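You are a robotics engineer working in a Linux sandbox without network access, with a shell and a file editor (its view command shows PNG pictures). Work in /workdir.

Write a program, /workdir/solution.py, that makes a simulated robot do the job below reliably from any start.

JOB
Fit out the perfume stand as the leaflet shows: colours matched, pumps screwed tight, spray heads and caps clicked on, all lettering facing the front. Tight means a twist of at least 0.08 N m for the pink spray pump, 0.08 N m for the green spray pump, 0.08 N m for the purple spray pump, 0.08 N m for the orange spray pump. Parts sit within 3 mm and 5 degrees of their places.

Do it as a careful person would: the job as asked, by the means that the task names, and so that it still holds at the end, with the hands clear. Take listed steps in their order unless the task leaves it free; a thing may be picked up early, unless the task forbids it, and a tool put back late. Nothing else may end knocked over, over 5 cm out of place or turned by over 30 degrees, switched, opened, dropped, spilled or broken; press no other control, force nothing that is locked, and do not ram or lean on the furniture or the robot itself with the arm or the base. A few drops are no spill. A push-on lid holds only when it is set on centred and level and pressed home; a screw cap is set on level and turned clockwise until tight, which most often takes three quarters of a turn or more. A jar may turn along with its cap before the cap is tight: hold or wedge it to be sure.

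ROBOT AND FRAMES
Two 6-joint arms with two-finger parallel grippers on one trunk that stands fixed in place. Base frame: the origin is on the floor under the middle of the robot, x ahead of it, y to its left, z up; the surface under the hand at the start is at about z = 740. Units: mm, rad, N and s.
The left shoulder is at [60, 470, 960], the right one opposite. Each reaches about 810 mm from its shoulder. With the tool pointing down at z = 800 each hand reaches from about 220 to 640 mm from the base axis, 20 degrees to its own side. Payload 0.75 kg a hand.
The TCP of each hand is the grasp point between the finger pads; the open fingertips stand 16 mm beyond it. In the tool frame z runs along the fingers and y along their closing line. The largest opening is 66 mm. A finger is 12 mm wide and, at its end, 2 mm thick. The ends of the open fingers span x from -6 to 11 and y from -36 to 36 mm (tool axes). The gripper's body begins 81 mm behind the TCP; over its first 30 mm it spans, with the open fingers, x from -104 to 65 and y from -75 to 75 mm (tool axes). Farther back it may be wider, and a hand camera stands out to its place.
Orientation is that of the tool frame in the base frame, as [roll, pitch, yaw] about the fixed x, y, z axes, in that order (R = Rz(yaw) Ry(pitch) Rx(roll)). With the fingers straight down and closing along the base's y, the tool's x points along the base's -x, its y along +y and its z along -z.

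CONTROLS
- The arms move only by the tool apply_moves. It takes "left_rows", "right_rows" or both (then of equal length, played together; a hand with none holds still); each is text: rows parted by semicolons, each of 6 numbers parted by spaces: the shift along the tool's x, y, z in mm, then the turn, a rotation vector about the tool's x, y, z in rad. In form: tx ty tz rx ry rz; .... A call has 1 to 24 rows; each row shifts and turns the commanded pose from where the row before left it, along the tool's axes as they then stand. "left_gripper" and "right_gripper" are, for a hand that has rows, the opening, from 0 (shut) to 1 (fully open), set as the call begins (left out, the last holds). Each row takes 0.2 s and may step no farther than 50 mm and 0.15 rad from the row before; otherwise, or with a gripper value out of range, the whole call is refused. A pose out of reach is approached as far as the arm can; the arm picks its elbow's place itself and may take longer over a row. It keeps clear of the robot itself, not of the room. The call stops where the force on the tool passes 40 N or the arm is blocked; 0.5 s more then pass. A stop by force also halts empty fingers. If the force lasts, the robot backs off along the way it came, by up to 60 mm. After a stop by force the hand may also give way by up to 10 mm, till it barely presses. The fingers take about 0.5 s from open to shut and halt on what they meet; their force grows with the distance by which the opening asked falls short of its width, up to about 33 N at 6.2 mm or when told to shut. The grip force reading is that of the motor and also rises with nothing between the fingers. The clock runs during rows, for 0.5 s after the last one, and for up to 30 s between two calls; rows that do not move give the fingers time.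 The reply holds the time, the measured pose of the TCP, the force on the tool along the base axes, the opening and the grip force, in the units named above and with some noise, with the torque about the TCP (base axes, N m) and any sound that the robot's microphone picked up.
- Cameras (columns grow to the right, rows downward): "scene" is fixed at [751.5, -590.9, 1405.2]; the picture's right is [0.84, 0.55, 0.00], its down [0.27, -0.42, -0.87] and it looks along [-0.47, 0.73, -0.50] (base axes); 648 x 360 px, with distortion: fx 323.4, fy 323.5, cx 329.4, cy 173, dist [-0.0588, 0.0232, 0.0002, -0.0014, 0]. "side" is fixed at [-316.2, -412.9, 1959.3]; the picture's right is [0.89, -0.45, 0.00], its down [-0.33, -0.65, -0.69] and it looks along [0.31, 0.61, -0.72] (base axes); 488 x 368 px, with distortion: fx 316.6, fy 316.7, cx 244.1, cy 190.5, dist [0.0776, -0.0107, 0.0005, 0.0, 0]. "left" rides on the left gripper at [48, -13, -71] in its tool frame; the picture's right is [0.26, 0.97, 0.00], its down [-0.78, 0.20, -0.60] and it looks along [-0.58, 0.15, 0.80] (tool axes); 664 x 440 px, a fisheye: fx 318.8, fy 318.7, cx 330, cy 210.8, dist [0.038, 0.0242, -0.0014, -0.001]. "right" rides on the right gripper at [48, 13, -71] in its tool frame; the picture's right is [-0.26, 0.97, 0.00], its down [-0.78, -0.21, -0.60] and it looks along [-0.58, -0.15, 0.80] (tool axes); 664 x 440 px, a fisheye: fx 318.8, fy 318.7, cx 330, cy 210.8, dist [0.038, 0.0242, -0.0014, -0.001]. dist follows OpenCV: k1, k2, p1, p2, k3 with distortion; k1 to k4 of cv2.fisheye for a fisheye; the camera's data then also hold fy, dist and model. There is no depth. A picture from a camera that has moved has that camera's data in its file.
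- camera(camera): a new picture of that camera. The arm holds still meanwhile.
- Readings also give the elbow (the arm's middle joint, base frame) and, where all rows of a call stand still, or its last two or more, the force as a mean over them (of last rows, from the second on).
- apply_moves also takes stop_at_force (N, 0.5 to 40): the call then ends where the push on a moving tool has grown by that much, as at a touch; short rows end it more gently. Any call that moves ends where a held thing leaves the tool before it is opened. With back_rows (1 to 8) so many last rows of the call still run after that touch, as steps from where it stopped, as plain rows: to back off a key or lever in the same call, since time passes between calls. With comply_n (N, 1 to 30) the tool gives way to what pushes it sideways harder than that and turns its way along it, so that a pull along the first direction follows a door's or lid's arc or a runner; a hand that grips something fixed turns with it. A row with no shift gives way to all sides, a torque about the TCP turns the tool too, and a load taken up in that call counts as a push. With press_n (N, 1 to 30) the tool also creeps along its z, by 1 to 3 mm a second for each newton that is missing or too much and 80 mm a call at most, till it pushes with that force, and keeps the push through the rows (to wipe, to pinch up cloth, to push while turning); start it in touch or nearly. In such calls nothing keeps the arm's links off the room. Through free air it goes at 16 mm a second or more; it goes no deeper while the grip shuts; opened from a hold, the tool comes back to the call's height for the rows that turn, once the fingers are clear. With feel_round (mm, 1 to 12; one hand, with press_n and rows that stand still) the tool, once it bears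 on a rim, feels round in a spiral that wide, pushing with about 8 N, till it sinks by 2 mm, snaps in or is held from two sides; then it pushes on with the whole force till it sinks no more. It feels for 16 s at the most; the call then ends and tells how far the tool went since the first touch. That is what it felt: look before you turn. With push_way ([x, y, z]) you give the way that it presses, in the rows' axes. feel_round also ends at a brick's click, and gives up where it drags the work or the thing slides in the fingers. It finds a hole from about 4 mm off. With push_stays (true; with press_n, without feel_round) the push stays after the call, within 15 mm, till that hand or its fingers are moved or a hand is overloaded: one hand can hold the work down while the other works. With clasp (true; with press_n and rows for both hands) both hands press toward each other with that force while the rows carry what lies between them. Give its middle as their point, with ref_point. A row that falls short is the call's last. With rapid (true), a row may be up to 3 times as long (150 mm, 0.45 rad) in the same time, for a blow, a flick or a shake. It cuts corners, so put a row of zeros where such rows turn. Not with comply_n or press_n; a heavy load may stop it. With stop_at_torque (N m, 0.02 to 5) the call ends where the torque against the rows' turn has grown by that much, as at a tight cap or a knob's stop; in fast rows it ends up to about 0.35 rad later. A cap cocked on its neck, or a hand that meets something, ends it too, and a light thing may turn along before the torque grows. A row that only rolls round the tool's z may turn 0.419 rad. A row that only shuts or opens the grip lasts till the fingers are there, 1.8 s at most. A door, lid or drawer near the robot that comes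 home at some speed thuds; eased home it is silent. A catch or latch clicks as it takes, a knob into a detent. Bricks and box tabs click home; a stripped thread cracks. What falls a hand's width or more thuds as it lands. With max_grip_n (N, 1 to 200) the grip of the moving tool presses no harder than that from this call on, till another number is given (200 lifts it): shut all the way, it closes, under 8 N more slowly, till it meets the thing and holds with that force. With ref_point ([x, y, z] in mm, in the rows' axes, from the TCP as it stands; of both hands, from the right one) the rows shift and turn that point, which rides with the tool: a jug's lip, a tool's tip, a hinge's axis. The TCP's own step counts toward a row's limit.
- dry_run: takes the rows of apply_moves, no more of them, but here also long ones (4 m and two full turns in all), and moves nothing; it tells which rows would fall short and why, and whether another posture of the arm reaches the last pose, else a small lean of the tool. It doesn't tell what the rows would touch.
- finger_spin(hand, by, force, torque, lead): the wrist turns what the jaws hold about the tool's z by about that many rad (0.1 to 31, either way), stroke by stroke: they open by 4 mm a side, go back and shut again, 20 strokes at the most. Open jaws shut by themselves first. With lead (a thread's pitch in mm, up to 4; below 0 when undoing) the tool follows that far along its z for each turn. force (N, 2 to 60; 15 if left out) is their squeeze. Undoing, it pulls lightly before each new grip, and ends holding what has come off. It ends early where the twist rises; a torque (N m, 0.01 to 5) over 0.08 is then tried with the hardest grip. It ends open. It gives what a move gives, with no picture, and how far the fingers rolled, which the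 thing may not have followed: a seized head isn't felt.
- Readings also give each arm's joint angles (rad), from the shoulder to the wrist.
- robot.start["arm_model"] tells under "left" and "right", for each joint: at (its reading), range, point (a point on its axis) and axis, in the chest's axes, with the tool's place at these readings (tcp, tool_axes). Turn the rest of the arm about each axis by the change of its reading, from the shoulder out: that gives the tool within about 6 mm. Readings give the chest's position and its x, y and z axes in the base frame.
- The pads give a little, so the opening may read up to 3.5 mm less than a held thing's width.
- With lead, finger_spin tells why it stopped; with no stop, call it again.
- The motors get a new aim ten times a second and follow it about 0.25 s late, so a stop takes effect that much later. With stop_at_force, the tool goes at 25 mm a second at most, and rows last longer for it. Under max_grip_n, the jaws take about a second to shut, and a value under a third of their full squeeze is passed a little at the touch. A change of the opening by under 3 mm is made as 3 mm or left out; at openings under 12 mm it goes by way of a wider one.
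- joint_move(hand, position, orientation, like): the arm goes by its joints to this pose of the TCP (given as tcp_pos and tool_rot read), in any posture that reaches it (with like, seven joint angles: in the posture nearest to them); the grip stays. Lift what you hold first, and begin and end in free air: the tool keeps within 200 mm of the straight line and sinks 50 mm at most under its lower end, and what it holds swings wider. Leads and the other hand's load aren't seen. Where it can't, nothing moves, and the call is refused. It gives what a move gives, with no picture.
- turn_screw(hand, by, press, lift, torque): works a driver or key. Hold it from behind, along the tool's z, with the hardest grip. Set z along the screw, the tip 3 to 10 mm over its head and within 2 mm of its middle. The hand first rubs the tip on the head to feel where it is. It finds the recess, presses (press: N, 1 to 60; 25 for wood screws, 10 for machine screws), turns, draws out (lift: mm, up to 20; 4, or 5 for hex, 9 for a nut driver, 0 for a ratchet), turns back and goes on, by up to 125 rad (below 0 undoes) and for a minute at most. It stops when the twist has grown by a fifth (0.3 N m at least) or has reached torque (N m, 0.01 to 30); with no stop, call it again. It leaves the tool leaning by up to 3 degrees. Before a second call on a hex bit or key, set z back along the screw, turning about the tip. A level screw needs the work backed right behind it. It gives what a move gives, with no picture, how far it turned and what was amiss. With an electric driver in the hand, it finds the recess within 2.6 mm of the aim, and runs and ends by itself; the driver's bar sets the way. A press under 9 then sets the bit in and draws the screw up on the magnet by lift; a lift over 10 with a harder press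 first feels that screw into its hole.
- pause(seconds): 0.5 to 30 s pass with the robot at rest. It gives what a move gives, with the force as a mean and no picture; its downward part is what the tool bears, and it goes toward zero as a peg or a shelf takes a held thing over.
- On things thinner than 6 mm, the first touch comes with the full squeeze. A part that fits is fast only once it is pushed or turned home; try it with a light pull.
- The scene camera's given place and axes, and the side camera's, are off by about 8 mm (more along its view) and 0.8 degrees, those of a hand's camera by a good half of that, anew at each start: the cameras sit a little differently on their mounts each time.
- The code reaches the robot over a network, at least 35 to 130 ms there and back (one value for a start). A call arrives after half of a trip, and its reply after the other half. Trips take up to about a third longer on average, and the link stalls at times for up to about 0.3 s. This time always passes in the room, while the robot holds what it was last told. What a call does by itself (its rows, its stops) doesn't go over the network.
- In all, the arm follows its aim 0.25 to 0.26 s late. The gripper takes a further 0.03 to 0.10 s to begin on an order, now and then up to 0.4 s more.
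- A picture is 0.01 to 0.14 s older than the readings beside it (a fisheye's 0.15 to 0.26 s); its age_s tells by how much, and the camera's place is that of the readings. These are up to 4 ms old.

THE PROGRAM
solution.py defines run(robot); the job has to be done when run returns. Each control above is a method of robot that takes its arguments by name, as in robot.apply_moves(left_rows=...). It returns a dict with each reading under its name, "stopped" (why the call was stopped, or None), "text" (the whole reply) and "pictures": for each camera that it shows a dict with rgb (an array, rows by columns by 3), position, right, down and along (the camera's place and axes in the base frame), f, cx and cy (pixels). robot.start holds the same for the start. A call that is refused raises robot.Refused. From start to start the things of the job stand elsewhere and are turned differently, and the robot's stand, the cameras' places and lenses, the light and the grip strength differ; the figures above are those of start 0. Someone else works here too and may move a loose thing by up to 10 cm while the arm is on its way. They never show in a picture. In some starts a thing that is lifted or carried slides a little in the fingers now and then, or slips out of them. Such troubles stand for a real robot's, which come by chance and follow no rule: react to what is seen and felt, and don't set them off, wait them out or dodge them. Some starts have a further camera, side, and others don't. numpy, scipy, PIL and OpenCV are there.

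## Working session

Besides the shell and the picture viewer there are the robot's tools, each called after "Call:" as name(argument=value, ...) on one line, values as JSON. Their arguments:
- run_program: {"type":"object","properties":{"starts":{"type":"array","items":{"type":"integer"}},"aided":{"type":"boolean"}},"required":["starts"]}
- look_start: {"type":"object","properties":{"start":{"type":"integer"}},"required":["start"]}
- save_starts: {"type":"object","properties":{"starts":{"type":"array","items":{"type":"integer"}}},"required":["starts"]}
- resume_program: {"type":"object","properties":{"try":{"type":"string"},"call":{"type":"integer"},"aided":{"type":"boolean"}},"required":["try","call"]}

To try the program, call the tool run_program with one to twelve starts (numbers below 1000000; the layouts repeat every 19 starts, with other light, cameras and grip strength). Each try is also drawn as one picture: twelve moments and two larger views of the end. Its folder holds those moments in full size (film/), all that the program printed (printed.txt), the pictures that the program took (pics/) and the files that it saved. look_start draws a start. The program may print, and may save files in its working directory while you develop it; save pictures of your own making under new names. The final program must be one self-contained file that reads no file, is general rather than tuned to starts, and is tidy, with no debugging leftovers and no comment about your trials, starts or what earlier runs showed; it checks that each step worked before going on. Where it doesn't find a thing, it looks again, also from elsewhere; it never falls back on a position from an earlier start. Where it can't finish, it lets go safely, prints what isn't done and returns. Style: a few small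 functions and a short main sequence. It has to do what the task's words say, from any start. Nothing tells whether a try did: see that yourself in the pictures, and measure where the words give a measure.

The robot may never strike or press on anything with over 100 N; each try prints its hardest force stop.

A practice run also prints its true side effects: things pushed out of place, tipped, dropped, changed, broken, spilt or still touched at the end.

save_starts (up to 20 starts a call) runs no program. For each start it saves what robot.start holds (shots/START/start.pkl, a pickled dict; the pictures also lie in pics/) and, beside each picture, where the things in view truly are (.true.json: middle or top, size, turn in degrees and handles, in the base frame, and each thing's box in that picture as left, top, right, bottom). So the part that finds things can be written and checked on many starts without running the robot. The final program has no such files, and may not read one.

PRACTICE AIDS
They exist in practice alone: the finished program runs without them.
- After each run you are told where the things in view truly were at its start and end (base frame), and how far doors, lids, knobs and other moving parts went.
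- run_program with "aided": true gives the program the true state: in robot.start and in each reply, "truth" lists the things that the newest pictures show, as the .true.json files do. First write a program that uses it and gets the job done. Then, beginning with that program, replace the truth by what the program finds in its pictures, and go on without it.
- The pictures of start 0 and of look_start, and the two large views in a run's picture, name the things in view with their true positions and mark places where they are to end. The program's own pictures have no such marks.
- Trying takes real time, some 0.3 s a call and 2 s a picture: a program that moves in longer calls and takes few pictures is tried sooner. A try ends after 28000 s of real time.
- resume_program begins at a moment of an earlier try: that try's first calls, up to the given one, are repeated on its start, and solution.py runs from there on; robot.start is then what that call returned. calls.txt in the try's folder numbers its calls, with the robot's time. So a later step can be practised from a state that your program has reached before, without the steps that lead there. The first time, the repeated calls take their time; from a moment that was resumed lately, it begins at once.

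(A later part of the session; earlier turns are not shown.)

```bash
cd /workdir && cat src/g_plan.py src/h_bench.py src/i_watch.py
```

```text
# ---------------------------------------------------------------- room to move, and the choice of grasps

CELL, MAP_CORNER, MAP_SIZE = 2.0, np.array([-100, -900]), (550, 900)
BASE_PLATE = block(140, 800, TABLE, 833) + 38 * X
PAD = 2.0
BODY = np.array([(x, y, z) for z, xs, ys in (
    (-81, np.linspace(-104, 65, 9), np.linspace(-75, 75, 8)), (-111, (-104, 65), np.linspace(-75, 75, 8)),
    (-150, (-60, 0, 60), (-60, 0, 60)), (-200, (-50, 0, 50), (-50, 0, 50)), (-60, (30, 50, 70), (-30, 0, 30)))
    for x in xs for y in ys])

# Where each kind is held: height on the part, depth beyond the tool point, width, spare room a side, force.
Hold = collections.namedtuple('Hold', 'height depth width spare force')
HOLDS = {'bottle': Hold(46, 5, 32, 6, 25), 'pump': Hold(10.3, 10, 19.2, 6, 25), 'head': Hold(8.5, 10, 12.4, 5, 25),
         'cap': Hold(26, 5, 26, 4, 20), 'plate': Hold(17, 10.5, 3, 4, 25)}


def cells(points):
    return (np.asarray(points)[..., :2] - MAP_CORNER) / CELL


def finger_points(opening):
    """Points all over both fingers, in the tool frame."""
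    corners = fingers(opening)
    corners[..., 1] = np.clip(corners[..., 1], -opening / 2 - 27, opening / 2 + 27)
    shares = np.array([0, 0.08, 0.17, 0.3, 0.45, 0.65, 0.85])[:, None, None, None]
    sections = np.concatenate([corners[:, 0] + shares * (corners[:, 1] - corners[:, 0]), corners[:, 1:].swapaxes(0, 1)])
    weights = np.array([[(1 - a) * (1 - b), (1 - a) * b, a * (1 - b), a * b] for a in np.linspace(0, 1, 4) for b in (0, 0.5, 1)])
    return (weights @ sections).reshape(-1, 3)


class Room:
    """Height maps of the things on the table, widened by margins."""

    def __init__(self, floor, solids):
        heights = np.full(MAP_SIZE, floor, np.float32)
        for corners in sorted(solids, key=lambda corners: corners[:, 2].max()):
            hull = cv2.convexHull((cells(corners)[:, ::-1] * 8).round().astype(np.int32))
            cv2.fillConvexPoly(heights, hull, float(corners[:, 2].max()), shift=3)
        self.tight, self.easy, self.wide = (
            cv2.dilate(np.maximum(heights, floor + more), cv2.getStructuringElement(cv2.MORPH_ELLIPSE, (size, size)))
            for size, more in ((3, 0), (7, 0), (15, 15)))

    @staticmethod
    def gap(heights, poses, points):
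        """For each pose, how far its points stay above a height map."""
        spots = points @ poses[..., :3, :3].swapaxes(-1, -2) + poses[..., None, :3, 3]
        i, j = np.moveaxis(np.clip(cells(spots) + 0.5, 0, np.subtract(MAP_SIZE, 1)).astype(int), -1, 0)
        return (spots[..., 2] - heights[i, j]).min(-1)

    def headroom(self, poses, opening, load=None):
        """How far the hand and its load could sink and still travel safely."""
        points = np.vstack([finger_points(opening)[::2], BODY] + ([] if load is None else [load]))
        return self.gap(self.wide, poses, points) - 15


def route(arm, goal, room, opening, load=None):
    """A joint path to a pose that keeps clear of everything, by rising and pulling in if need be."""
    ends = np.array([arm.tool(), goal])
    inward = unit((arm.shoulder - ends[:, :3, 3]) * [1, 1, 0])
    least = min(room.headroom(ends, opening, load).min(), 0) - 1
    for rise, pull in ((0, 0), (25, 0), (25, 25), (60, 25), (60, 70), (110, 50), (110, 120), (160, 100), (160, 200)):
        turns = ends.copy()
        turns[:, :3, 3] += rise * Z + pull * inward
        stops = np.vstack([arm.joints, arm.solve(turns), arm.solve(goal)])
        if within_limits(stops[1:], -0.08).all():
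            path = joint_path(stops)
            steps = np.vstack([np.linspace(a, b, 3)[1:] for a, b in zip([arm.joints, *path], path)])
            if room.headroom(np.array([arm.tool(q) for q in steps]), opening, load).min() >= least:
                return path
    raise NoWay('the %s hand finds no free way' % arm.side)


def grasps_of(kind):
    """Tool poses in the part's frame, from above and leaning about the closing line, and their extra costs."""
    hold = HOLDS[kind]
    spins = {'bottle': (0, 90, 180, 270), 'plate': (0, 180)}.get(kind, (90, 270))
    leans = np.r_[0, np.outer([5, 10, 15, 20, 30, 40, 50, 60, 75, 90, 105], [1, -1]).ravel()]
    variants = [(0, 0, 0)] + {'head': [(0, 3, 2)], 'plate': [(20, 0, 0.7), (-20, 0, 0.7)]}.get(kind, [])
    grasps = [(frame(rad(spin) * Z, (aside, 0, hold.height)) @ frame(rad(180 + lean) * Y) @ shift(-PAD, 0, -hold.depth - less),
               extra + abs(lean) / 60) for spin in spins for lean in leans for aside, less, extra in variants]
    return tuple(map(np.array, zip(*grasps)))


def hand_costs(arms, tools, room, opening, level, lift):
    """For each arm and tool pose, how awkward it is to come down to it. Infinite where that cannot be done."""
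    costs = np.full((len(arms), len(tools)), np.inf)
    usable = np.flatnonzero((abs(tools[:, 2, 1]) < 0.2) & (tools[:, 2, 2] < -0.35))
    usable = usable[np.any([arm.reaches(tools[usable], 0.03) for arm in arms], 0)]
    if not len(usable):
        return costs
    tools, tips = tools[usable], finger_points(opening)
    free = ((room.gap(room.tight, tools, tips) > 0.5) & (room.gap(room.wide, tools, BODY) > 4)
            & ((tools[:, 2, :3] @ tips.T).min(1) + tools[:, 2, 3] > level))
    cost = 2 * np.arccos(-tools[:, 2, 2].clip(-1, 1)) + 8 * abs(tools[:, 2, 1]) + 1.5 * (room.gap(room.easy, tools, tips) < 0.5)
    hovers = tools.copy()
    hovers[:, 2, 3] += np.maximum(-room.headroom(tools, opening), lift)
    for row, arm in zip(costs, arms):
        joints = np.array([arm.solve(tools), arm.solve(hovers)])
        margins = np.minimum(joints - LOWEST, HIGHEST - joints).min(0)
        strain = (np.clip(1 - margins / 0.35, 0, 1) ** 2).sum(1) + 0.1 * abs(joints[0, :, 5])
        row[usable] = np.where(free & (margins > 0.03).all(1), cost + 2 * strain, np.inf)
    return costs


def first_leg(costs, start, goal, rests):
    """The hand and grasp (as an index) and the place to carry a part to: the goal, else a rest on the way to it."""
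    places, table, here, rest_table = [goal], costs(goal)[None], costs(start), None
    best = np.inf, None, None
    for _ in range(4):
        i, grasp = np.unravel_index(np.argmin(table + here), table.shape)
        if table[i, grasp] + here[grasp] < best[0]:
            best = table[i, grasp] + here[grasp], grasp, places[i]
        if best[0] < 8 or not rests:
            break
        rest_table = np.array([costs(place) for place in rests]) if rest_table is None else rest_table
        places, table = rests, rest_table + (rest_table + table.min(0)).min(1, keepdims=True) + 4
    if best[1] is None:
        raise Trouble('no hand can take it there')
    note('plan', round(best[0], 1))
    return best[1:]


# ---------------------------------------------------------------- the bench: moving about and looking

def down(heading=0.0, pitch=0.0, roll=0.0, at=(0, 0, 0)):
    """A pose with the fingers down and the camera looking along the heading."""
    return frame(heading * Z, at) @ frame(-pitch * Y) @ frame(roll * X) @ frame(np.pi * Y)


def gaze(point, distance, heading, pitch, roll=0.0):
    """A tool pose from which the camera sees a point clear of the fingers."""
    return down(heading, pitch, roll, point) @ shift(0.24 * distance - 48, 0, 71 - distance)


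def leaning(arm, point, angle):
    """A turn about a point that tips a hand above it back towards the shoulder."""
    return frame(rad(angle) * np.cross(unit((point - arm.shoulder) * [1, 1, 0]), Z), point)


class Bench:
    """The arms and all that is known about the things on the table."""

    def __init__(self, robot):
        self.arms = [Arm(robot, side) for side in ('left', 'right')]
        self.parts = {(kind, colour): Part(kind, colour) for kind in ('bottle', 'pump', 'head', 'cap') for colour in COLOURS}
        self.parts['plate', 'gold'] = Part('plate', 'gold')
        self.stand, self.fixtures, self.views, self.holes, self.bare = None, [BASE_PLATE], [], [], []
        self.floor, self.out, self.held, self.hold = TABLE + 85, set(self.arms), None, None

    def solids(self, *without):
        return [solid for part in self.parts.values() if part not in without for solid in part.solids()]

    def furniture(self):
        return self.fixtures + ([] if self.stand is None else [carry(self.stand, block(120, 42.5, -30, 0))])

    def room(self, *without):
        return Room(self.floor, self.furniture() + self.solids(self.held, *without))

    def load(self):
        return None if self.held is None else carry(self.hold, self.held.corners[::5])

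    def shift_stand(self, pose):
        """Takes a new pose of the stand, and moves what is in it along."""
        for part in self.parts.values():
            if part.fitted:
                part.pose = pose @ inv(self.stand) @ part.pose
        self.stand = pose

    def park(self, arm):
        if arm in self.out:
            arm.follow(route(arm, down(at=(290, 500 * arm.sign, 1020)), self.room(), arm.opening, self.load()))
            self.out.remove(arm)

    def move(self, arm, goal, opening=None, rest=0):
        """Takes a hand to a pose, with the other one out of its way."""
        for other in self.out - {arm}:
            self.park(other)
        self.out.add(arm)
        path = route(arm, goal, self.room(), max(arm.opening, opening or 0), self.load())
        last = path[-2] if len(path) > 1 else arm.joints
        path = [*path[:-1], (last + 3 * path[-1]) / 4, path[-1]]
        arm.follow(path, rest, **({} if opening is None else {arm.side + '_gripper': opening / OPEN}))

    def clearance(self, tool, opening, least):
        """How far above a pose the hand is clear of everything."""
        return max(least, -float(self.room().headroom(tool, opening, self.load())))

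    def rise(self, arm, least=20):
        """Lifts a hand straight up until it is clear, or as far as it reaches."""
        tool = arm.tool()
        goals = [shift(z=up) @ tool for up in np.linspace(self.clearance(tool, arm.opening, least), 0, 9)]
        arm.line(next((goal for goal in goals if arm.reaches(goal, -0.04)), tool), 10)

    def usable(self, arm, poses):
        """Those of some poses that a hand can safely take."""
        poses = np.array(poses)
        poses = poses[arm.reaches(poses, 0.04)]
        return poses[self.room().headroom(poses, OPEN if self.held is None else arm.opening, self.load()) > 0]

    def look(self, arm, poses):
        """A picture from the first of these poses that the hand can get to, or None."""
        for pose in self.usable(arm, poses)[:4]:
            try:
                self.move(arm, pose, OPEN if self.held is None else None, rest=2)
            except NoWay:
                continue
            return self.picture(arm)

    def picture(self, arm):
        view = View(arm)
        view.load = [] if self.held is None else [carry(arm.tool() @ self.hold, corners) for corners, _ in self.held.pieces]
        return view

    def look_along(self, arm, tool):
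        """Two pictures of the place that a tool pose aims at, from its left and its right."""
        views = [self.look(arm, [shift(z=up) @ tool @ shift(-ahead, side * aside, -back) for back in (55, 75, 100, 130, 170)
                                 for aside, ahead, up in ((28, 15, 0), (28, 15, 25), (28, 0, 20), (10, 30, 10), (10, -10, 0), (0, 0, 40))])
                 for side in (1, -1)]
        if not any(views):
            raise NoWay('the %s hand cannot look there' % arm.side)
        return [view for view in views if view]

    def circle(self, arm, centre, stations):
        """Pictures of a place from many sides. A station is a turn, a pitch, a roll and a distance."""
        bearing = np.arctan2(*(centre - arm.shoulder)[1::-1])
        views = [self.look(arm, [leaning(arm, centre, lean) @ gaze((0, 0, 0), distance + more, bearing + rad(turn), rad(pitch), rad(roll))
                                 for more in (0, 30, 60, 120) for lean in range(0, 50, 5)]) for turn, pitch, roll, distance in stations]
        return [view for view in views if view]

    def overview(self, arm, height):
        """Pictures of this arm's half of the table."""
        views = [self.look(arm, [down(rad(heading) * arm.sign, rad(pitch), 0, (x, y * arm.sign, height))])
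                 for x, y, pitch, heading in OVERVIEW]
        return [view for view in views if view]

    def nearest_arm(self, point):
        return min(self.arms, key=lambda arm: norm(arm.shoulder - point))


OVERVIEW = ((230, 400, 0, 0), (390, 390, 12, 10), (390, 220, 12, 0), (230, 230, 0, 0), (230, 60, 0, 0), (360, 50, 12, -15))
STATIONS = ((0, 0, 0, 290), (60, 0, 0, 230), (100, 0, 20, 250), (45, 30, 0, 270),
            (0, 35, 0, 300), (-45, 25, 0, 260), (-100, 0, -20, 250), (-60, 0, 0, 230))


def calibrate_on_stand(bench):
    """Finds the stand and calibrates both arms on it."""
    for height in (1000, 1060):
        bench.views = [view for arm in bench.arms for view in bench.overview(arm, height)]
        sightings = [found for found in map(spot_stand, bench.views) if found]
        if sightings:
            break
    else:
        raise Trouble('the stand is not to be seen')
    bench.stand = max(sightings, key=lambda found: found[1][1].hits().sum())[0]
    stand_marks = [edges for _, marks in sightings for edges in marks]
    finger_marks = [finger_edges(view) for view in bench.views]
    bench.stand = calibrate(bench.arms, bench.stand, stand_marks, finger_marks)
    for arm in bench.arms[::-1]:
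        for view in bench.circle(arm, bench.stand[:3, 3], STATIONS):
            bench.views.append(view)
            found = spot_stand(view, bench.stand) or spot_stand(view)
            stand_marks += found[1] if found else []
        bench.stand = calibrate(bench.arms, bench.stand, stand_marks, finger_marks)
    for view in bench.views:
        view.place()
    for arm in bench.arms:
        arm.white = white_of([view for view in bench.views if view.arm is arm], bench.stand)


def add_holders(bench):
    """The pumps' rack and the plate's holder, which lie under those parts."""
    pumps = [bench.parts['pump', colour].pose for colour in COLOURS]
    bench.holes = [pose[:3, 3] for pose in pumps if pose is not None and pose[2, 2] > 0.9]
    if len(bench.holes) > 1:
        a, b = max(itertools.combinations(bench.holes, 2), key=lambda pair: norm(pair[0] - pair[1]))
        rack = frame(np.arctan2(*(b - a)[1::-1]) * Z, (a + b) / 2 * [1, 1, 0])
        bench.fixtures.append(carry(rack, block(157 - norm(b - a) / 2, 15, TABLE, RACK_TOP)))
    if bench.parts['plate', 'gold'].pose is not None:
        bench.fixtures.append(carry(bench.parts['plate', 'gold'].pose, block(66, 9, -9, 9)))


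def survey(bench):
    """Finds everything on the table."""
    calibrate_on_stand(bench)
    bench.fixtures += find_leaflet(bench.views)
    bench.bare = bare_table(bench.views)
    identify(bench, bench.views, list(bench.parts.values()))
    search(bench)
    add_holders(bench)
    bench.floor = TABLE


# ---------------------------------------------------------------- keeping track of the things

def identify(bench, views, parts, low=WORKSPACE[0], high=WORKSPACE[1]):
    """Looks for parts in pictures, and tells which way round they are."""
    known = {None: [solid for solid in bench.fixtures if solid[:, 2].max() > RACK_TOP + 1]}
    for part in bench.parts.values():
        known.setdefault(part.colour, []).extend([] if part in parts else part.solids())
    find_parts(views, parts, known, low, high)
    for part in parts:
        if part.pose is not None:
            turn_right_way(views, part, bench.solids(part))
            part.last, part.inspected = part.middle(), False
        note('identify', part.name, None if part.pose is None else (part.pose[:3, 3], part.pose[:3, 2]), part.evidence)


def search(bench):
    """Looks for each lost part from several sides: where it was last, or by its like, and then all over the table."""
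    for part in bench.parts.values():
        if part.pose is None and part.searches < 6:
            part.searches += 1
            like = [other.last for other in bench.parts.values() if other.kind == part.kind and other.last is not None]
            centre = np.r_[(np.mean(like or [bench.stand[:3, 3]], 0) if part.last is None else part.last)[:2], STAND_TOP]
            views = bench.circle(bench.nearest_arm(centre), centre, np.roll(STATIONS, part.searches, 0)[[0, 1, 3, 4, 6]])
            identify(bench, views, [part], centre - 160, centre + 160)
            if part.pose is None:
                views += [view for arm in bench.arms for view in bench.overview(arm, 1040 - 13 * part.searches)]
                identify(bench, views, [part])


def lose(part, why):
    part.pose, part.fitted = None, False
    raise Trouble('the %s %s' % (part.name, why))


def look_at(bench, spot, facing, room):
    """A picture that shows a small patch as squarely as a hand can manage, or None."""
    options = []
    for bearing, out, up in itertools.product(rad(np.arange(0, 360, 30)), (70, 120, 170), (130, 190)):
        eye = spot + up * Z - out * np.array([np.cos(bearing), np.sin(bearing), 0])
        sharpness = unit(eye - spot) @ facing / norm(eye - spot)
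        if sharpness > 0.0012 and room.gap(room.tight, np.eye(4), np.linspace(spot, eye, 30)[1:]) > 0:
            for arm, turn, lean in itertools.product(bench.arms, rad([0, -45, 45]), (0, 20, 40)):
                tool = leaning(arm, eye, lean) @ down(bearing + turn) @ shift(*-arm.mount()[:3, 3])
                sample_view = next(view for view in bench.views if view.arm is arm)
                pixels = sample_view.lens(carry(inv(tool @ arm.mount()), spot + 12 * RING[::4]))
                if arm.reaches(tool, 0.04) and (sample_view.labels_at(pixels) != LABEL['hidden']).all():
                    options.append((sharpness * (1 if arm in bench.out else 0.6) - 1e-5 * lean, arm, tool))
    options.sort(key=lambda option: -option[0])
    for arm in dict.fromkeys(arm for _, arm, _ in options):
        view = bench.look(arm, [tool for _, other, tool in options if other is arm])
        if view:
            return view


def inspect(bench, part):
    """Looks at a part from more sides while it is not clear which way round it is."""
    tried = []
    while not part.inspected:
        rivals = [pose for pose, evidence in zip(part.alike(), part.evidence) if evidence > part.evidence[0] - 0.7]
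        untried = [pose for pose in rivals if not any(np.allclose(pose, other, atol=0.1) for other in tried)]
        part.inspected = len(rivals) == 1 or not untried
        if not part.inspected:
            tried.append(untried[0])
            spot, facing = carry(untried[0], part.mark.points.mean(0)), untried[0][:3, :3] @ part.mark.facing
            view = look_at(bench, spot, facing, bench.room(part))
            turn_right_way([view] if view else [], part, bench.solids(part))
            note('inspect', part.name, bool(view), part.evidence)


def notice_moves(bench, views):
    """Marks as lost the loose parts in whose places the pictures show nothing."""
    for part in bench.parts.values():
        if part.pose is not None and not part.fitted and part is not bench.held:
            points = part.middle() + 0.6 * (carry(part.pose, part.body[::5]) - part.middle())
            near = [view.past(in_front(view, part, bench.furniture())) for view in views
                    if norm(view.eye[:3, 3] - part.middle()) < 300]
            counts = votes(near, points).sum(1) / len(points)
            if counts[LABEL['wood']] + counts[LABEL['grey']] > 1.5 and counts[LABEL[part.colour]] < 0.02:
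                note('gone', part.name, counts)
                part.pose = None


def locate(bench, part, views):
    """Measures a loose part in close pictures."""
    others = [view.past([solid for solid in in_front(view, part, bench.solids(part))]) for view in views]
    pose, _ = refine(others, part, part.pose)
    note('locate', part.name, pose[:3, 3] - part.pose[:3, 3], np.degrees(turn_of(pose @ inv(part.pose))), likeness(others, part, pose))
    if likeness(others, part, pose)[0] < 0.3:
        lose(part, 'is not where it was')
    part.pose = pose
    part.last = part.middle()
    notice_moves(bench, views)


def measure_hold(bench, view):
    """Measures how the held part sits between the fingers."""
    part, tool = bench.held, view.arm.tool(view.joints)
    across = tool[:3, 1]
    axes = frame(np.column_stack([unit(np.cross(across, Z)), across, np.cross(unit(np.cross(across, Z)), across)]),
                 carry(tool, (PAD, 0, HOLDS[part.kind].depth)))
    fits = []
    for drop, tilt in [(0, 0)] + list(itertools.product((0, 4, 8), rad([0, -12, 12])))[1:]:
        guess = axes @ frame(tilt * Y, -drop * Z) @ inv(axes) @ tool @ bench.hold
        pose, edges, _ = fit(part_edges([view], part.colour, part.pieces), guess, [0.01, 0.04, 0.01, 0.7, 0.4, 2], (10, 6, 4, 2, 2), axes)
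        fits.append((share_found(edges), pose))
        if fits[0][0] > 0.6:
            break
    share, pose = max(fits, key=lambda found: found[0])
    change = inv(axes) @ pose @ inv(tool @ bench.hold) @ axes
    note('hold', part.name, change[:3, 3], np.degrees(turn_of(change)), np.round([f[0] for f in fits], 2), view.opening)
    if share > 0.35:
        bench.hold = inv(tool) @ pose
        view.load = [carry(pose, corners) for corners, _ in part.pieces]


def fit_stand(bench, views, guess, reaches=(12, 8, 5, 3, 2, 2)):
    """Fits the stand's edges where the parts leave them in sight. Gives its pose and the edges."""
    solids = [carry(guess @ inv(bench.stand), solid) if part.fitted else solid
              for part in bench.parts.values() if part is not bench.held for solid in part.solids()]
    clear = [view.past(solids + view.load) for view in views]
    return fit(stand_edges(clear), guess, [0.002, 0.002, 0.04, 4, 4, 1.5], reaches)[:2]


def measure_stand(bench, views):
    pose, edges = fit_stand(bench, views, bench.stand)
    note('stand', pose[:3, 3] - bench.stand[:3, 3], np.degrees(turn_of(pose @ inv(bench.stand))), share_found(edges), sum(e.free.sum() for e in edges))
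    if sum(marks.free.sum() for marks in edges) > 40 and share_found(edges) < 0.35:
        raise StandMoved('the stand is not where it was')
    bench.shift_stand(frame(yaw_of(pose) * Z, pose[:3, 3]))


def find_stand_again(bench):
    """Looks for the stand round its last place."""
    centre, arm = bench.stand[:3, 3], next(iter(bench.out))
    views = bench.circle(arm if bench.held else bench.nearest_arm(centre), centre, STATIONS[::2])
    guesses = [bench.stand] + [guess for view in views
                               for guess in stand_guesses(view, centre, 120, yaw_of(bench.stand) + rad(np.arange(-45, 46, 5)))[:3]]
    fits = [fit_stand(bench, views, guess, (10, 8, 6, 4, 3, 2)) for guess in guesses]
    pose, edges = max(fits, key=lambda found: sum(marks.hits().sum() for marks in found[1]))
    note('stand again', pose[:3, 3] - centre, share_found(edges))
    if share_found(edges) > 0.4:
        bench.shift_stand(frame(yaw_of(pose) * Z, pose[:3, 3]))


def stack_of(bench, colour):
    """The parts of a colour that are in the stand, from the bottom up."""
    return [part for part in bench.parts.values() if part.colour == colour and part.fitted]


def measure_stack(bench, views, colour):
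    """Fits a bottle in the stand, with what is on it, to pictures. Gives the share of the top part's outline found."""
    stack = stack_of(bench, colour)
    bottle, pieces = stack[0], [(block(15.9, 15.9, 20, 58.2, 1.3), True)] + (stack[0].pieces[1:] if len(stack) == 1 else [])
    for part in stack[1:]:
        height = carry(inv(bottle.pose), part.pose[:3, 3])[2]
        pieces = [piece for piece in pieces if piece[0][:, 2].min() < height - 3] + [(c + height * Z, paint) for c, paint in part.top]
    clear = [view.past(view.load + in_front(view, bottle, bench.solids(bench.held, *stack))) for view in views]
    pose, edges, _ = fit(part_edges(clear, colour, pieces), bottle.pose, [0.002, 0.002, 0.02, 1.5, 1.5, 1], (8, 6, 4, 3, 2, 2))
    top = [marks for marks in edges if len(stack) == 1 or marks.points[:, 2].min() > height - 0.1]
    note('stack', stack[-1].name, pose[:3, 3] - bottle.pose[:3, 3], share_found(edges), share_found(top), sum(e.free.sum() for e in top))
    change = pose @ inv(bottle.pose)
    for part in stack:
        part.pose = change @ part.pose
    return share_found(top)
```

```bash
cd /workdir && cat src/j_work.py; cat dev.py fake.py exp/common.py exp/aid.py t21.py t25.py t18.py
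```

```text
# ---------------------------------------------------------------- carrying parts to their places

# A place: poses that are all the same to a part; how far above them it meets an opening and how far above them that
# guides it; and the forces that push it home.
Place = collections.namedtuple('Place', 'poses entry guided forces')
SEATS = {'bottle': (-20, 20, 20, [3]), 'pump': (63, 55, 18, [2]), 'head': (77.7, 6.5, 6.5, [9, 14, 19]),
         'cap': (59.9, 32, 13, [9, 14, 19]), 'plate': (-9, 9, 9, [3])}
ROUND, THREAD, PITCH = ('pump', 'head', 'cap'), 3 * np.pi, 3.2


def spun(part, pose):
    """The poses that differ from this one only by a turn that does not matter."""
    if part.kind not in ROUND:
        return [pose]
    if abs(pose[2, 2]) > 0.97:
        return [pose @ frame(rad(spin) * Z) for spin in range(0, 360, 15)]
    return [pose @ frame(np.arctan2(-pose[2, 0], pose[2, 1]) * Z)]


def seat_of(bench, part):
    """Where a part belongs: in the stand, or on the bottle of its colour."""
    height, *way = SEATS[part.kind]
    if part.kind in ROUND:
        base = bench.parts['bottle', part.colour].pose
    else:
        base = bench.stand @ shift(*(SLOT if part.kind == 'plate' else POCKETS[COLOURS.index(part.colour)]))
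    return Place(spun(part, base @ shift(z=height)), *way)


def rests_for(bench, part, room):
    """Places to set a part down in between: on the bare table, or in the rack."""
    if part.kind == 'plate':
        return [Place([pose], *SEATS['plate'][1:]) for pose in bench.holder]
    yaws, middle = rad(np.arange(0, 360, 30)), part.body.mean(0) * Z
    standing = [frame(yaw * Z) for yaw in {'bottle': yaws, 'pump': []}.get(part.kind, [0])]
    lying = [frame(yaw * Z) @ frame(rad(100.5 if part.kind == 'pump' else 90) * X) for yaw in yaws
             if part.kind == 'pump' or part.pose[2, 2] < -0.5]
    poses = [shift(*spot - carry(turn, middle) * [1, 1, 0] - carry(turn, part.corners)[:, 2].min() * Z) @ turn
             for spot in bench.bare for turn in standing + lying]
    rests = [Place(spun(part, pose), 0, 0, [2]) for pose in poses
             if room.gap(room.wide, shift(z=TRAY_TOP + 8), carry(pose, part.corners[::3]) * [1, 1, 0]) > 0]
    holes = [hole for hole in bench.holes if part.kind == 'pump' and room.gap(room.tight, shift(*hole), 5 * RING) > -5]
    return rests + [Place(spun(part, shift(*hole)), 48, 11, [2]) for hole in holes]


def place_costs(arms, part, place, grasps, room):
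    """For each arm and grasp, the cost at each of a place's poses."""
    hold, poses = HOLDS[part.kind], np.array(place.poses)
    level = carry(poses[0], part.body)[:, 2].min() + 0.3
    tools = (poses[None] @ grasps[:, None]).reshape(-1, 4, 4)
    return hand_costs(arms, tools, room, hold.width + 2 * hold.spare, level, max(place.entry + 25, 50)).reshape(-1, len(poses))


def plan(bench, part, mishaps):
    """The arm, the grasp and the place for the next move of a part. After mishaps, chance helps to choose others."""
    (grasps, extras), room = grasps_of(part.kind), bench.room(part)
    extras = np.tile(extras, 2) + np.random.default_rng(mishaps).uniform(0, 0.6 * min(mishaps, 3), 2 * len(grasps))
    start = Place(spun(part, part.pose), 48 * (part.kind == 'pump' and part.pose[2, 2] > 0.9), 0, [])
    index, goal = first_leg(lambda place: place_costs(bench.arms, part, place, grasps, room).min(1) + extras / 2,
                            start, seat_of(bench, part), rests_for(bench, part, room))
    part.pose, pose = (place.poses[place_costs(bench.arms, part, place, grasps, room)[index].argmin()] for place in (start, goal))
    return bench.arms[index // len(grasps)], grasps[index % len(grasps)], goal._replace(poses=[pose])


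def reach_round(bench, arm, tool, kind):
    """Lowers the open fingers round a part."""
    opening = HOLDS[kind].width + 2 * HOLDS[kind].spare
    bench.move(arm, shift(z=bench.clearance(tool, max(opening, arm.opening), 20)) @ tool, opening, rest=1)
    arm.descend(tool, HOLDS[kind].depth * Z, 0.8)


def squeeze(arm, part, force):
    arm.grip(0, 6, max_grip_n=force)
    note('grip', arm.opening, arm.reply[arm.side + '_gripper_force'])
    if not -2.5 < arm.opening - HOLDS[part.kind].width < 1.5:
        raise Trouble('the fingers did not close well on the ' + part.name)


def pick(bench, arm, part, grasp):
    """Takes a part and lifts it clear."""
    views = bench.look_along(arm, part.pose @ grasp)
    locate(bench, part, views)
    if turn_right_way(views, part, bench.solids(part)) or any(p.pose is None and not p.searches for p in bench.parts.values()):
        raise Trouble('things are not as they seemed')
    reach_round(bench, arm, part.pose @ grasp, part.kind)
    squeeze(arm, part, HOLDS[part.kind].force)
    off = inv(arm.tool()) @ part.pose @ grasp
    bench.held, bench.hold = part, frame(turn_of(off) * Y, off[:3, 3] * [1, 0, 1]) @ inv(grasp)
    bench.rise(arm)


def let_go(bench, arm):
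    part, hold = bench.held, HOLDS[bench.held.kind]
    arm.relax()
    bench.held, part.pose = None, arm.tool() @ bench.hold if not part.fitted else part.pose
    part.last, part.inspected = part.middle(), False
    arm.grip(hold.width + 2 * hold.spare)
    bench.rise(arm, 45)


def lower(bench, arm, place):
    """Lowers the held part into a place and pushes it home. Tells whether it got there."""
    part, pose = bench.held, place.poses[0]
    for _ in range(2):
        tool = shift(z=place.entry + 1.2) @ pose @ inv(bench.hold)
        bench.move(arm, shift(z=max(bench.clearance(tool, arm.opening, 0) - 10, 18)) @ tool, rest=1)
        before = bench.hold
        measure_hold(bench, bench.picture(arm))
        if norm(carry(before, part.corners) - carry(bench.hold, part.corners), axis=1).max() < 3:
            break
    tool, tip = pose @ inv(bench.hold), carry(bench.hold, part.corners[:, 2].min() * Z)
    arm.descend(shift(z=place.entry + 1.2) @ tool, tip, 0.45 if place.entry else 2)
    for height in np.r_[np.arange(place.entry - 6, 4, -12), 2] if place.entry > 8 else []:
        if height > 2 or len(place.forces) == 1:
            above = tool if height > place.guided - 12 and place.guided < place.entry else arm.tool()
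            point = bench.hold[:3, 3]
            if arm.glide(point, np.r_[carry(above, point)[:2], pose[2, 3] + height])[2] > 3:
                return False
    snaps = arm.snaps
    for force in place.forces:
        left = arm.push(tool[2, 3], force)
        if arm.snaps > snaps:
            return True
    return left < 3 and len(place.forces) == 1


def nearest_spin(bench, arm, place):
    """A place with only that one of its poses which is most like the held part's."""
    held = arm.tool() @ bench.hold
    pose = place.poses[0]
    if len(place.poses) > 1:
        pose = pose @ frame(yaw_of(inv(pose) @ held) * Z)
    return place._replace(poses=[pose])


def seat(bench, arm, place):
    """Puts the held part into its seat, measuring the two afresh before each attempt."""
    part = bench.held
    for attempt in range(4):
        before = seat_of(bench, part).poses[0]
        views = bench.look_along(arm, shift(z=0.3 * place.entry) @ place.poses[0] @ inv(bench.hold))
        for view in views:
            measure_hold(bench, view)
        try:
            measure_stand(bench, views)
        except StandMoved:
            find_stand_again(bench)
            place = place._replace(poses=[seat_of(bench, part).poses[0] @ inv(before) @ place.poses[0]])
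            continue
        if part.kind in ROUND and measure_stack(bench, views, part.colour) < 0.2:
            lose(stack_of(bench, part.colour)[-1], 'is not in its seat')
        place = place._replace(poses=[seat_of(bench, part).poses[0] @ inv(before) @ place.poses[0]])
        nudge = 0.8 * (attempt > 1) * (-1) ** attempt * place.poses[0][:3, 1]
        if lower(bench, arm, place._replace(poses=[shift(*nudge) @ place.poses[0]])):
            part.pose, part.fitted = place.poses[0], True
            return let_go(bench, arm)
        arm.relax()
        bench.rise(arm)
    raise Trouble('the %s does not go into its seat' % part.name)


def set_down(bench, arm, place):
    """Sets the held part down at a rest."""
    if not lower(bench, arm, place) and place.entry:
        raise Trouble('the %s does not go into its rest' % bench.held.name)
    let_go(bench, arm)


def transfer(bench, part, mishaps):
    """Carries a part to its seat, or to a rest from which it gets there more easily."""
    inspect(bench, part)
    arm, grasp, place = plan(bench, part, mishaps)
    final = norm(place.poses[0][:3, 3] - seat_of(bench, part).poses[0][:3, 3]) < 1
    note('TRANSFER', part.name, arm.side, 'lean', np.degrees(np.arccos(-np.array([(p @ grasp)[2, 2] for p in (part.pose, place.poses[0])]).clip(-1, 1))), final, place.poses[0][:3, 3])
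    pick(bench, arm, part, grasp)
    (seat if final else set_down)(bench, arm, place)


def upright_grasp(bench, pump):
    """The arm and the tool pose that are most in line with a pump, with the wrist wound back."""
    spot = carry(pump.pose, HOLDS['pump'].height * Z)
    for lean in range(15):
        for arm in sorted(bench.arms, key=lambda arm: norm(arm.shoulder - spot) - 100 * (arm in bench.out)):
            joints = arm.solve(leaning(arm, spot, lean) @ down() @ shift(z=-HOLDS['pump'].depth))
            tool = arm.tool(np.r_[joints[:5], -2.7])
            if not np.isnan(joints).any() and arm.reaches(tool, 0.1) and arm.reaches(shift(z=45) @ tool):
                note('SCREW', pump.name, arm.side, lean)
                return arm, tool
    raise Trouble('no hand can turn the ' + pump.name)


def screw(bench, pump):
    """Turns a pump clockwise, stroke by stroke, until the fingers slip on it at their hardest grip."""
    arm, tool = upright_grasp(bench, pump)
    before = pump.pose
    views = bench.look_along(arm, tool @ frame(2.7 * Z))
    measure_stand(bench, views)
    if measure_stack(bench, views, pump.colour) < 0.2:
        lose(pump, 'is not on its bottle')
    tool, free = shift(*(pump.pose - before)[:3, 3]) @ tool, None
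    reach_round(bench, arm, tool, 'pump')
    for stroke in range(7):
        angle = np.clip(THREAD + 0.55 - pump.turned, 0.8, 5.3)
        sink = np.clip(THREAD - pump.turned, 0, angle) * PITCH / 2 / np.pi
        squeeze(arm, pump, 200)
        twist = arm.roll(angle, 0.23, sink)
        pump.turned, pump.pose = pump.turned + angle, shift(z=-sink) @ pump.pose
        note('stroke', np.degrees(pump.turned), twist, arm.opening, arm.tool()[:3, 3] - tool[:3, 3], arm.reply['text'].partition('heard')[2])
        free = twist if free is None and pump.turned < THREAD else free
        pump.tight = pump.turned > THREAD and twist > (free or 0.08) + 0.07
        arm.grip(31)
        if pump.tight or stroke == 6:
            break
        arm.roll(-angle, 0.41)
        tool = shift(z=-sink) @ tool
        if norm(arm.tool()[:3, 3] - tool[:3, 3]) > 1.5:
            bench.rise(arm)
            arm.descend(tool, HOLDS['pump'].depth * Z, 0.8)
    bench.rise(arm, 45)
    if measure_stack(bench, [bench.picture(arm)], pump.colour) < 0.2:
        pump.tight = False


def check_seat(bench, part):
    """Looks at a part that has just been put in. A bottle with its label the wrong way counts as loose again."""
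    if part.kind == 'plate':
        return
    view = bench.picture(next(iter(bench.out)))
    if measure_stack(bench, [view], part.colour) < 0.2:
        lose(part, 'is not in its seat')
    if part.kind == 'bottle':
        turn_right_way([view], part, bench.solids(part))
        inspect(bench, part)
        part.fitted = part.pose[:3, 1] @ bench.stand[:3, 1] > 0.9


def recover(bench):
    """Frees the hand after a mishap: what it still holds is set down, and it rises clear."""
    for arm in list(bench.out):
        part = bench.held
        if part and arm.opening < HOLDS[part.kind].width / 2:
            part.pose, part.last, bench.held = None, arm.tool()[:3, 3], None
        if bench.held is None:
            arm.grip(min(arm.opening + 10, OPEN))
        arm.relax()
        bench.rise(arm, 30)
        if bench.held:
            room, grasp = bench.room(), inv(bench.hold)[None]
            options = [(cost + norm(pose[:3, 3] - arm.tool()[:3, 3]) / 200, place._replace(poses=[pose]))
                       for place in rests_for(bench, part, room)
                       for pose, cost in zip(place.poses, place_costs([arm], part, place, grasp, room)[0]) if cost < np.inf]
            if not options:
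                raise Trouble('there is no place to set the %s down' % part.name)
            set_down(bench, arm, min(options, key=lambda option: option[0])[1])


def install(bench, part):
    """Works on a part until it is in place, and tells whether it is."""
    mishaps = 0
    for _ in range(14):
        try:
            if bench.held or mishaps and bench.upset:
                recover(bench)
            bench.upset = False
            search(bench)
            if part.pose is None or mishaps > 6:
                break
            if not part.fitted:
                transfer(bench, part, mishaps)
                if part.fitted:
                    check_seat(bench, part)
            if part.fitted and not part.tight:
                screw(bench, part)
            if part.fitted and part.tight:
                return True
        except Trouble as trouble:
            print('%s: %s' % (part.name, trouble))
            note('TROUBLE', part.name, trouble)
            mishaps, bench.upset = mishaps + 1, True
    return False
import pickle,glob,json,os,sys,time
from mont import mont
from truth import truth
exec(''.join(open(f).read() for f in sorted(glob.glob('/workdir/src/*.py'))))
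np.set_printoptions(precision=2, suppress=True, linewidth=200)
class FakeRobot:
    def __init__(s,start): s.start=start
def startof(s): return pickle.load(open(f'/workdir/shots/{s}/start.pkl','rb'))
def draw(view,edges=(),s=1,gamma=1,mask=False):
    im=(255*(view.image[...,::-1]/255).clip(0,1)**gamma).astype('u1')
    im=cv2.resize(im,None,fx=s,fy=s,interpolation=cv2.INTER_CUBIC)
    if mask:
        c,_=cv2.findContours(cv2.resize(view.free,None,fx=s,fy=s).astype('u1'),cv2.RETR_LIST,cv2.CHAIN_APPROX_NONE);cv2.drawContours(im,c,-1,(255,255,0),1)
    for e in edges:
        if e.view is not view: continue
        for u,hit,fr in zip(e.found-e.offsets[:,None]*e.normals,e.hits(),e.free):
            cv2.circle(im,tuple(np.round((u+.5)*s-.5).astype(int)),1,(0,255,0) if hit else (0,0,255) if fr else (255,0,0),-1)
    return im
def load(run,errors=True):
    D=pickle.load(open(glob.glob(f'/workdir/runs/{run}/dev.pkl')[0],'rb'))
    arms={h:Arm(FakeRobot(D['start']),h) for h in ('left','right')};views=[]
    if errors and 'errors' in D:
        for a,e in zip(arms.values(),D['errors']): a.errors=e
    for i,v in enumerate(D['views']):
        a=arms[v['side']];a.joints,a.opening=v['joints'],v['opening']
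        w=View(a,{**v['picture'],'rgb':cv2.imdecode(v['picture']['rgb'],1)});w.tag=v['tag'];w.index=i;w.truth=v['truth'];views.append(w)
    return D,arms,views
def crop(v,p,mm=55,size=300,im=None,s=1):
    u=v.project(np.array(p,float));r=mm*320/norm(np.array(p)-v.eye[:3,3])
    up=v.project(np.array(p,float)+Z)-u;a=np.arctan2(up[0],-up[1]);k=size/2/r/s;u=(u+.5)*s-.5
    R=k*np.array([[np.cos(a),np.sin(a)],[-np.sin(a),np.cos(a)]])
    return cv2.warpAffine(v.image[...,::-1].clip(0,255).astype('u1') if im is None else im,np.c_[R,size/2-R@u],(size,size),flags=cv2.INTER_CUBIC)
HEIGHT={'bottle':(0,70),'pump':(-48,27),'head':(0,14),'cap':(0,39),'plate':(0,22)}
def true_pose(t):
    k=t['name'].split()[-1];lo,hi=HEIGHT[k]
    return frame(rad(t['yaw'])*Z,t['centre'])@shift(z=-(lo+hi)/2)
def prep(run):
    D,arms,views=load(run)
    for a in arms.values(): a.white=white_of([v for v in views if v.arm is a and v.tag=='survey'],D['stand'])
    return D,arms,views
# kinematic stand-in for the robot, for offline checks of the motion code
from dev import *
class Sim:
    def __init__(s,st):
        s.start=st;s.pose={h:read_pose(st,h) for h in('left','right')};s.op={h:66. for h in s.pose};s.calls=0;s.rows=0
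    def reply(s):
        r={'stopped':None,'time':0,'text':''}
        for h,P in s.pose.items(): r[h+'_tcp_pos']=P[:3,3];r[h+'_tool_rot']=Rotation.from_matrix(P[:3,:3]).as_euler('xyz');r[h+'_opening']=s.op[h]
        return r
    def apply_moves(s,**k):
        s.calls+=1
        for h in s.pose:
            if h+'_rows' in k:
                for row in k[h+'_rows'].split(';'):
                    v=np.array(row.split(),float);assert norm(v[:3])<=50 and norm(v[3:])<=.15;s.pose[h]=s.pose[h]@frame(v[3:],v[:3]);s.rows+=1
                if h+'_gripper' in k: s.op[h]=k[h+'_gripper']*66
        return s.reply()
    def camera(s,camera): return {'pictures':s.start['pictures']}
if __name__=='__main__':
    FRICTION[:]=0
    for n in range(19):
        r=Sim(startof(n));b=Bench(r);tr=truth(n)['tester stand'];t=time.time()
        vs=[len(overview(b,a)) for a in b.arms];b.stand=frame(rad(tr['yaw'])*Z,(*tr['centre'][:2],770))
        print(n,vs,[len(list(circle_stand(b,a))) for a in b.arms[::-1]],r.calls,r.rows,round(time.time()-t,1),[read_pose(r.start,h)[:3,3].round() for h in r.pose])


import pickle
np.set_printoptions(precision=2, suppress=True, linewidth=200)
DEV = {'views': [], 'log': []}
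_view_init = View.__init__
def _init(self, arm, picture=None):
    if picture is None:
        r = arm.robot.camera(camera=arm.side); picture = r['pictures'][arm.side]
        DEV['truth'] = {**DEV.get('truth', {}), **{t['name']: t for t in r.get('truth') or []}}
    _view_init(self, arm, picture)
    self.index = len(DEV['views'])
    DEV['views'].append(dict(side=arm.side, joints=arm.joints, opening=arm.opening, errors=arm.errors.copy(), tag=DEV.get('tag'), time=arm.reply['time'],
        truth=DEV.get('truth'), picture={**picture, 'rgb': cv2.imencode('.png', picture['rgb'])[1]}))
View.__init__ = _init
def dump(robot):
    DEV['start'] = {k: v for k, v in robot.start.items()}
    pickle.dump(DEV, open('dev.pkl', 'wb'))


HEIGHT = {'bottle': (0, 70), 'pump': (-48, 27), 'head': (0, 14), 'cap': (0, 39), 'plate': (0, 22)}
NAMES = {'bottle': '%s perfume bottle', 'pump': '%s spray pump', 'head': '%s spray head', 'cap': '%s perfume cap', 'plate': 'name plate%.0s'}
def aided_world(bench):
    th = DEV['truth']; tr = th['tester stand']
    G = DEV['G'] = bench.stand @ inv(frame(rad(tr['yaw']) * Z, (*tr['centre'][:2], 770)))
    for (k, c), part in bench.parts.items():
        t = th.get(NAMES[k] % c)
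        if t and t['tilt'] < 5: part.pose = G @ frame(rad(t['yaw']) * Z, t['centre']) @ shift(z=-sum(HEIGHT[k]) / 2)
    bench.floor[:] = 748
    p = [bench.parts['pump', c].pose for c in COLOURS]
    bench.fixtures.append(carry(frame(p[0][:3, :3], np.mean([x[:3, 3] for x in p], 0)), block(92, 16, -60, 0)))
    bench.fixtures.append(carry(bench.parts['plate', 'gold'].pose, block(62, 10, 0, 8)))
    x0 = bench.stand[0, 3] + 180
    for i in range(10): bench.fixtures.append(block(100, 210, 740, 740 + 30 * (i + 1)) + [x0 + 100 + 11 * i, bench.stand[1, 3], 0])

def say(arm, tag, goal=None):
    r = arm.reply; T = arm.tool(); s = arm.side
    extra = [l for l in r['text'].split('\n') if not l.startswith(('time', 'left', 'right', 'chest'))]
    DEV['log'].append(dict(tag=tag, tool=T, goal=goal, aim=arm.aim, joints=arm.joints, side=s, reply={k: v for k, v in r.items() if k not in ('pictures', 'truth')}))
    d = '' if goal is None else '%s %s' % (T[:3, 3] - goal[:3, 3], np.degrees(turn_of(T @ inv(goal))).round(1))
    open('trace.txt', 'a').write('%.0f %s %s F%s M%s o%.1f g%.0f %s %s\n' % (r['time'], tag, d, np.round(r[s + '_contact_force']), r[s + '_wrist_torque'][2], arm.opening, r[s + '_gripper_force'], r['stopped'] or '', ' '.join(extra)))
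def note(*a): open('trace.txt', 'a').write(' '.join(map(str, a)) + '\n')
def true_of(part):
    t = DEV['truth'].get(NAMES[part.kind] % part.colour); note('   TRUE', part.name, t and (t['centre'], t['yaw'], t['tilt'], t['foot_top_z']))
from dev import *
RUNS=['010_start%d'%i for i in (19,21,22,24,28,29,30,33,35,37)]+['011_start12','012_start1','012_start4']
NAMES={'bottle':'%s perfume bottle','pump':'%s spray pump','head':'%s spray head','cap':'%s perfume cap','plate':'name plate%.0s'}
def world(run):
    D,arms,views=prep(run);views=[v for v in views if v.tag=='survey'];T=truth(int(run.split('start')[1]));tr=T['tester stand']
    G=D['stand']@inv(frame(rad(tr['yaw'])*Z,(*tr['centre'][:2],770)))
    return D,arms,views,T,G
if __name__=='__main__':
  for run in sys.argv[1:] or RUNS:
    D,arms,views,T,G=world(run);print(run)
    for c in COLOURS+('gold',):
        t0=time.time();H=Hull(views,c);t1=time.time()-t0
        for k in (('bottle','cap','pump','head') if c!='gold' else ('plate',)):
            t0=time.time();gs=H.guesses(k);t=T.get(NAMES[k]%c);out=[]
            for g in gs:
                ctr=carry(g,sum(HEIGHT[k])/2*Z);vs=nearest_views(views,carry(g,PIECES[k][0][0].mean(0)))
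                ag=np.array([agreement(v,c,PIECES[k],g) for v in vs])
                out.append('%s t%d a%.2f n%d'%((ctr-carry(G,t['centre']) if t else ctr).round(),np.degrees(np.arccos(g[2,2])),ag[:,0].mean(),len(vs)))
            print('  ',c,k,t and t['tilt'],'%.1f %.1f'%(t1,time.time()-t0),' | '.join(out))
            if gs: H.remove([carry(gs[0],x) for x,_ in PIECES[k]])
from t21 import *
import dev
DBG=dev.DBG=[]
def detect(run):
    D,arms,views,T,G=world(run)
    parts=[Part(k,c) for k in ('bottle','pump','head','cap') for c in COLOURS]+[Part('plate','gold')]
    L=find_leaflet(views);DBG.clear();find_parts(views,parts,{None:L});sc=list(DBG);DBG.clear()
    for p in parts:
        if p.pose is not None: turn_right_way(views,p,[s for o in parts if o is not p for s in o.solids()])
    return D,arms,views,T,G,L,parts,sc
if __name__=='__main__':
  for run in sys.argv[1:] or RUNS:
    t0=time.time();D,arms,views,T,G,L,parts,sc=detect(run);print(run,round(time.time()-t0),flush=True)
    pickle.dump(dict(poses={p.name:p.pose for p in parts},L=L,dbg=list(DBG),stand=D['stand']),open('v/det_%s.pkl'%run,'wb'))
    for p in parts:
        t=T.get(NAMES[p.kind]%p.colour);s=[x[1:] for x in sc if x[0]==p.name]
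        if p.pose is None: print('   ',p.name,'MISSING',s);continue
        ctr=carry(p.pose,sum(HEIGHT[p.kind])/2*Z);d=ctr-carry(G,t['centre']) if t else ctr*0;tilt=np.degrees(np.arccos(p.pose[2,2]))
        dy=np.degrees(wrap(yaw_of(inv(G)@p.pose)-rad(t['yaw']))) if t and p.kind in('bottle','plate') and tilt<5 else 0
        ev=np.sort(p.evidence)[::-1];conf=ev[0]-ev[1] if len(ev)>1 else 9
        odd=norm(d)>4 or (t and abs(tilt-t['tilt'])>5) or 3<abs(dy)<(170 if p.kind=='plate' else 999) or (tilt>5 and p.kind=='pump') or s[0][0]<.6
        if odd: print('   ',p.name,d.round(1),'tilt %.0f/%s dyaw %.1f'%(tilt,t and t['tilt'],dy),'' if tilt<5 else 'axis %.0f/%s'%(np.degrees(np.arctan2(p.pose[1,2],p.pose[0,2])),t and t['yaw']),[(float(a),b) for a,b in s],p.evidence.round(1))
from truth import truth
for n in range(19):
    T=truth(n); s=T['tester stand']
    print(n,'stand',s['centre'][:2],s['yaw'],'plate',T['name plate']['centre'],T['name plate']['yaw'])
    for k in ('bottle','cap','pump','head'):
        print('   ',k,' | '.join('%s %d,%d,%d y%d t%d'%(name[:2],*t['centre'],t['yaw'],t['tilt']) for name,t in T.items() if name.endswith(k)))
```

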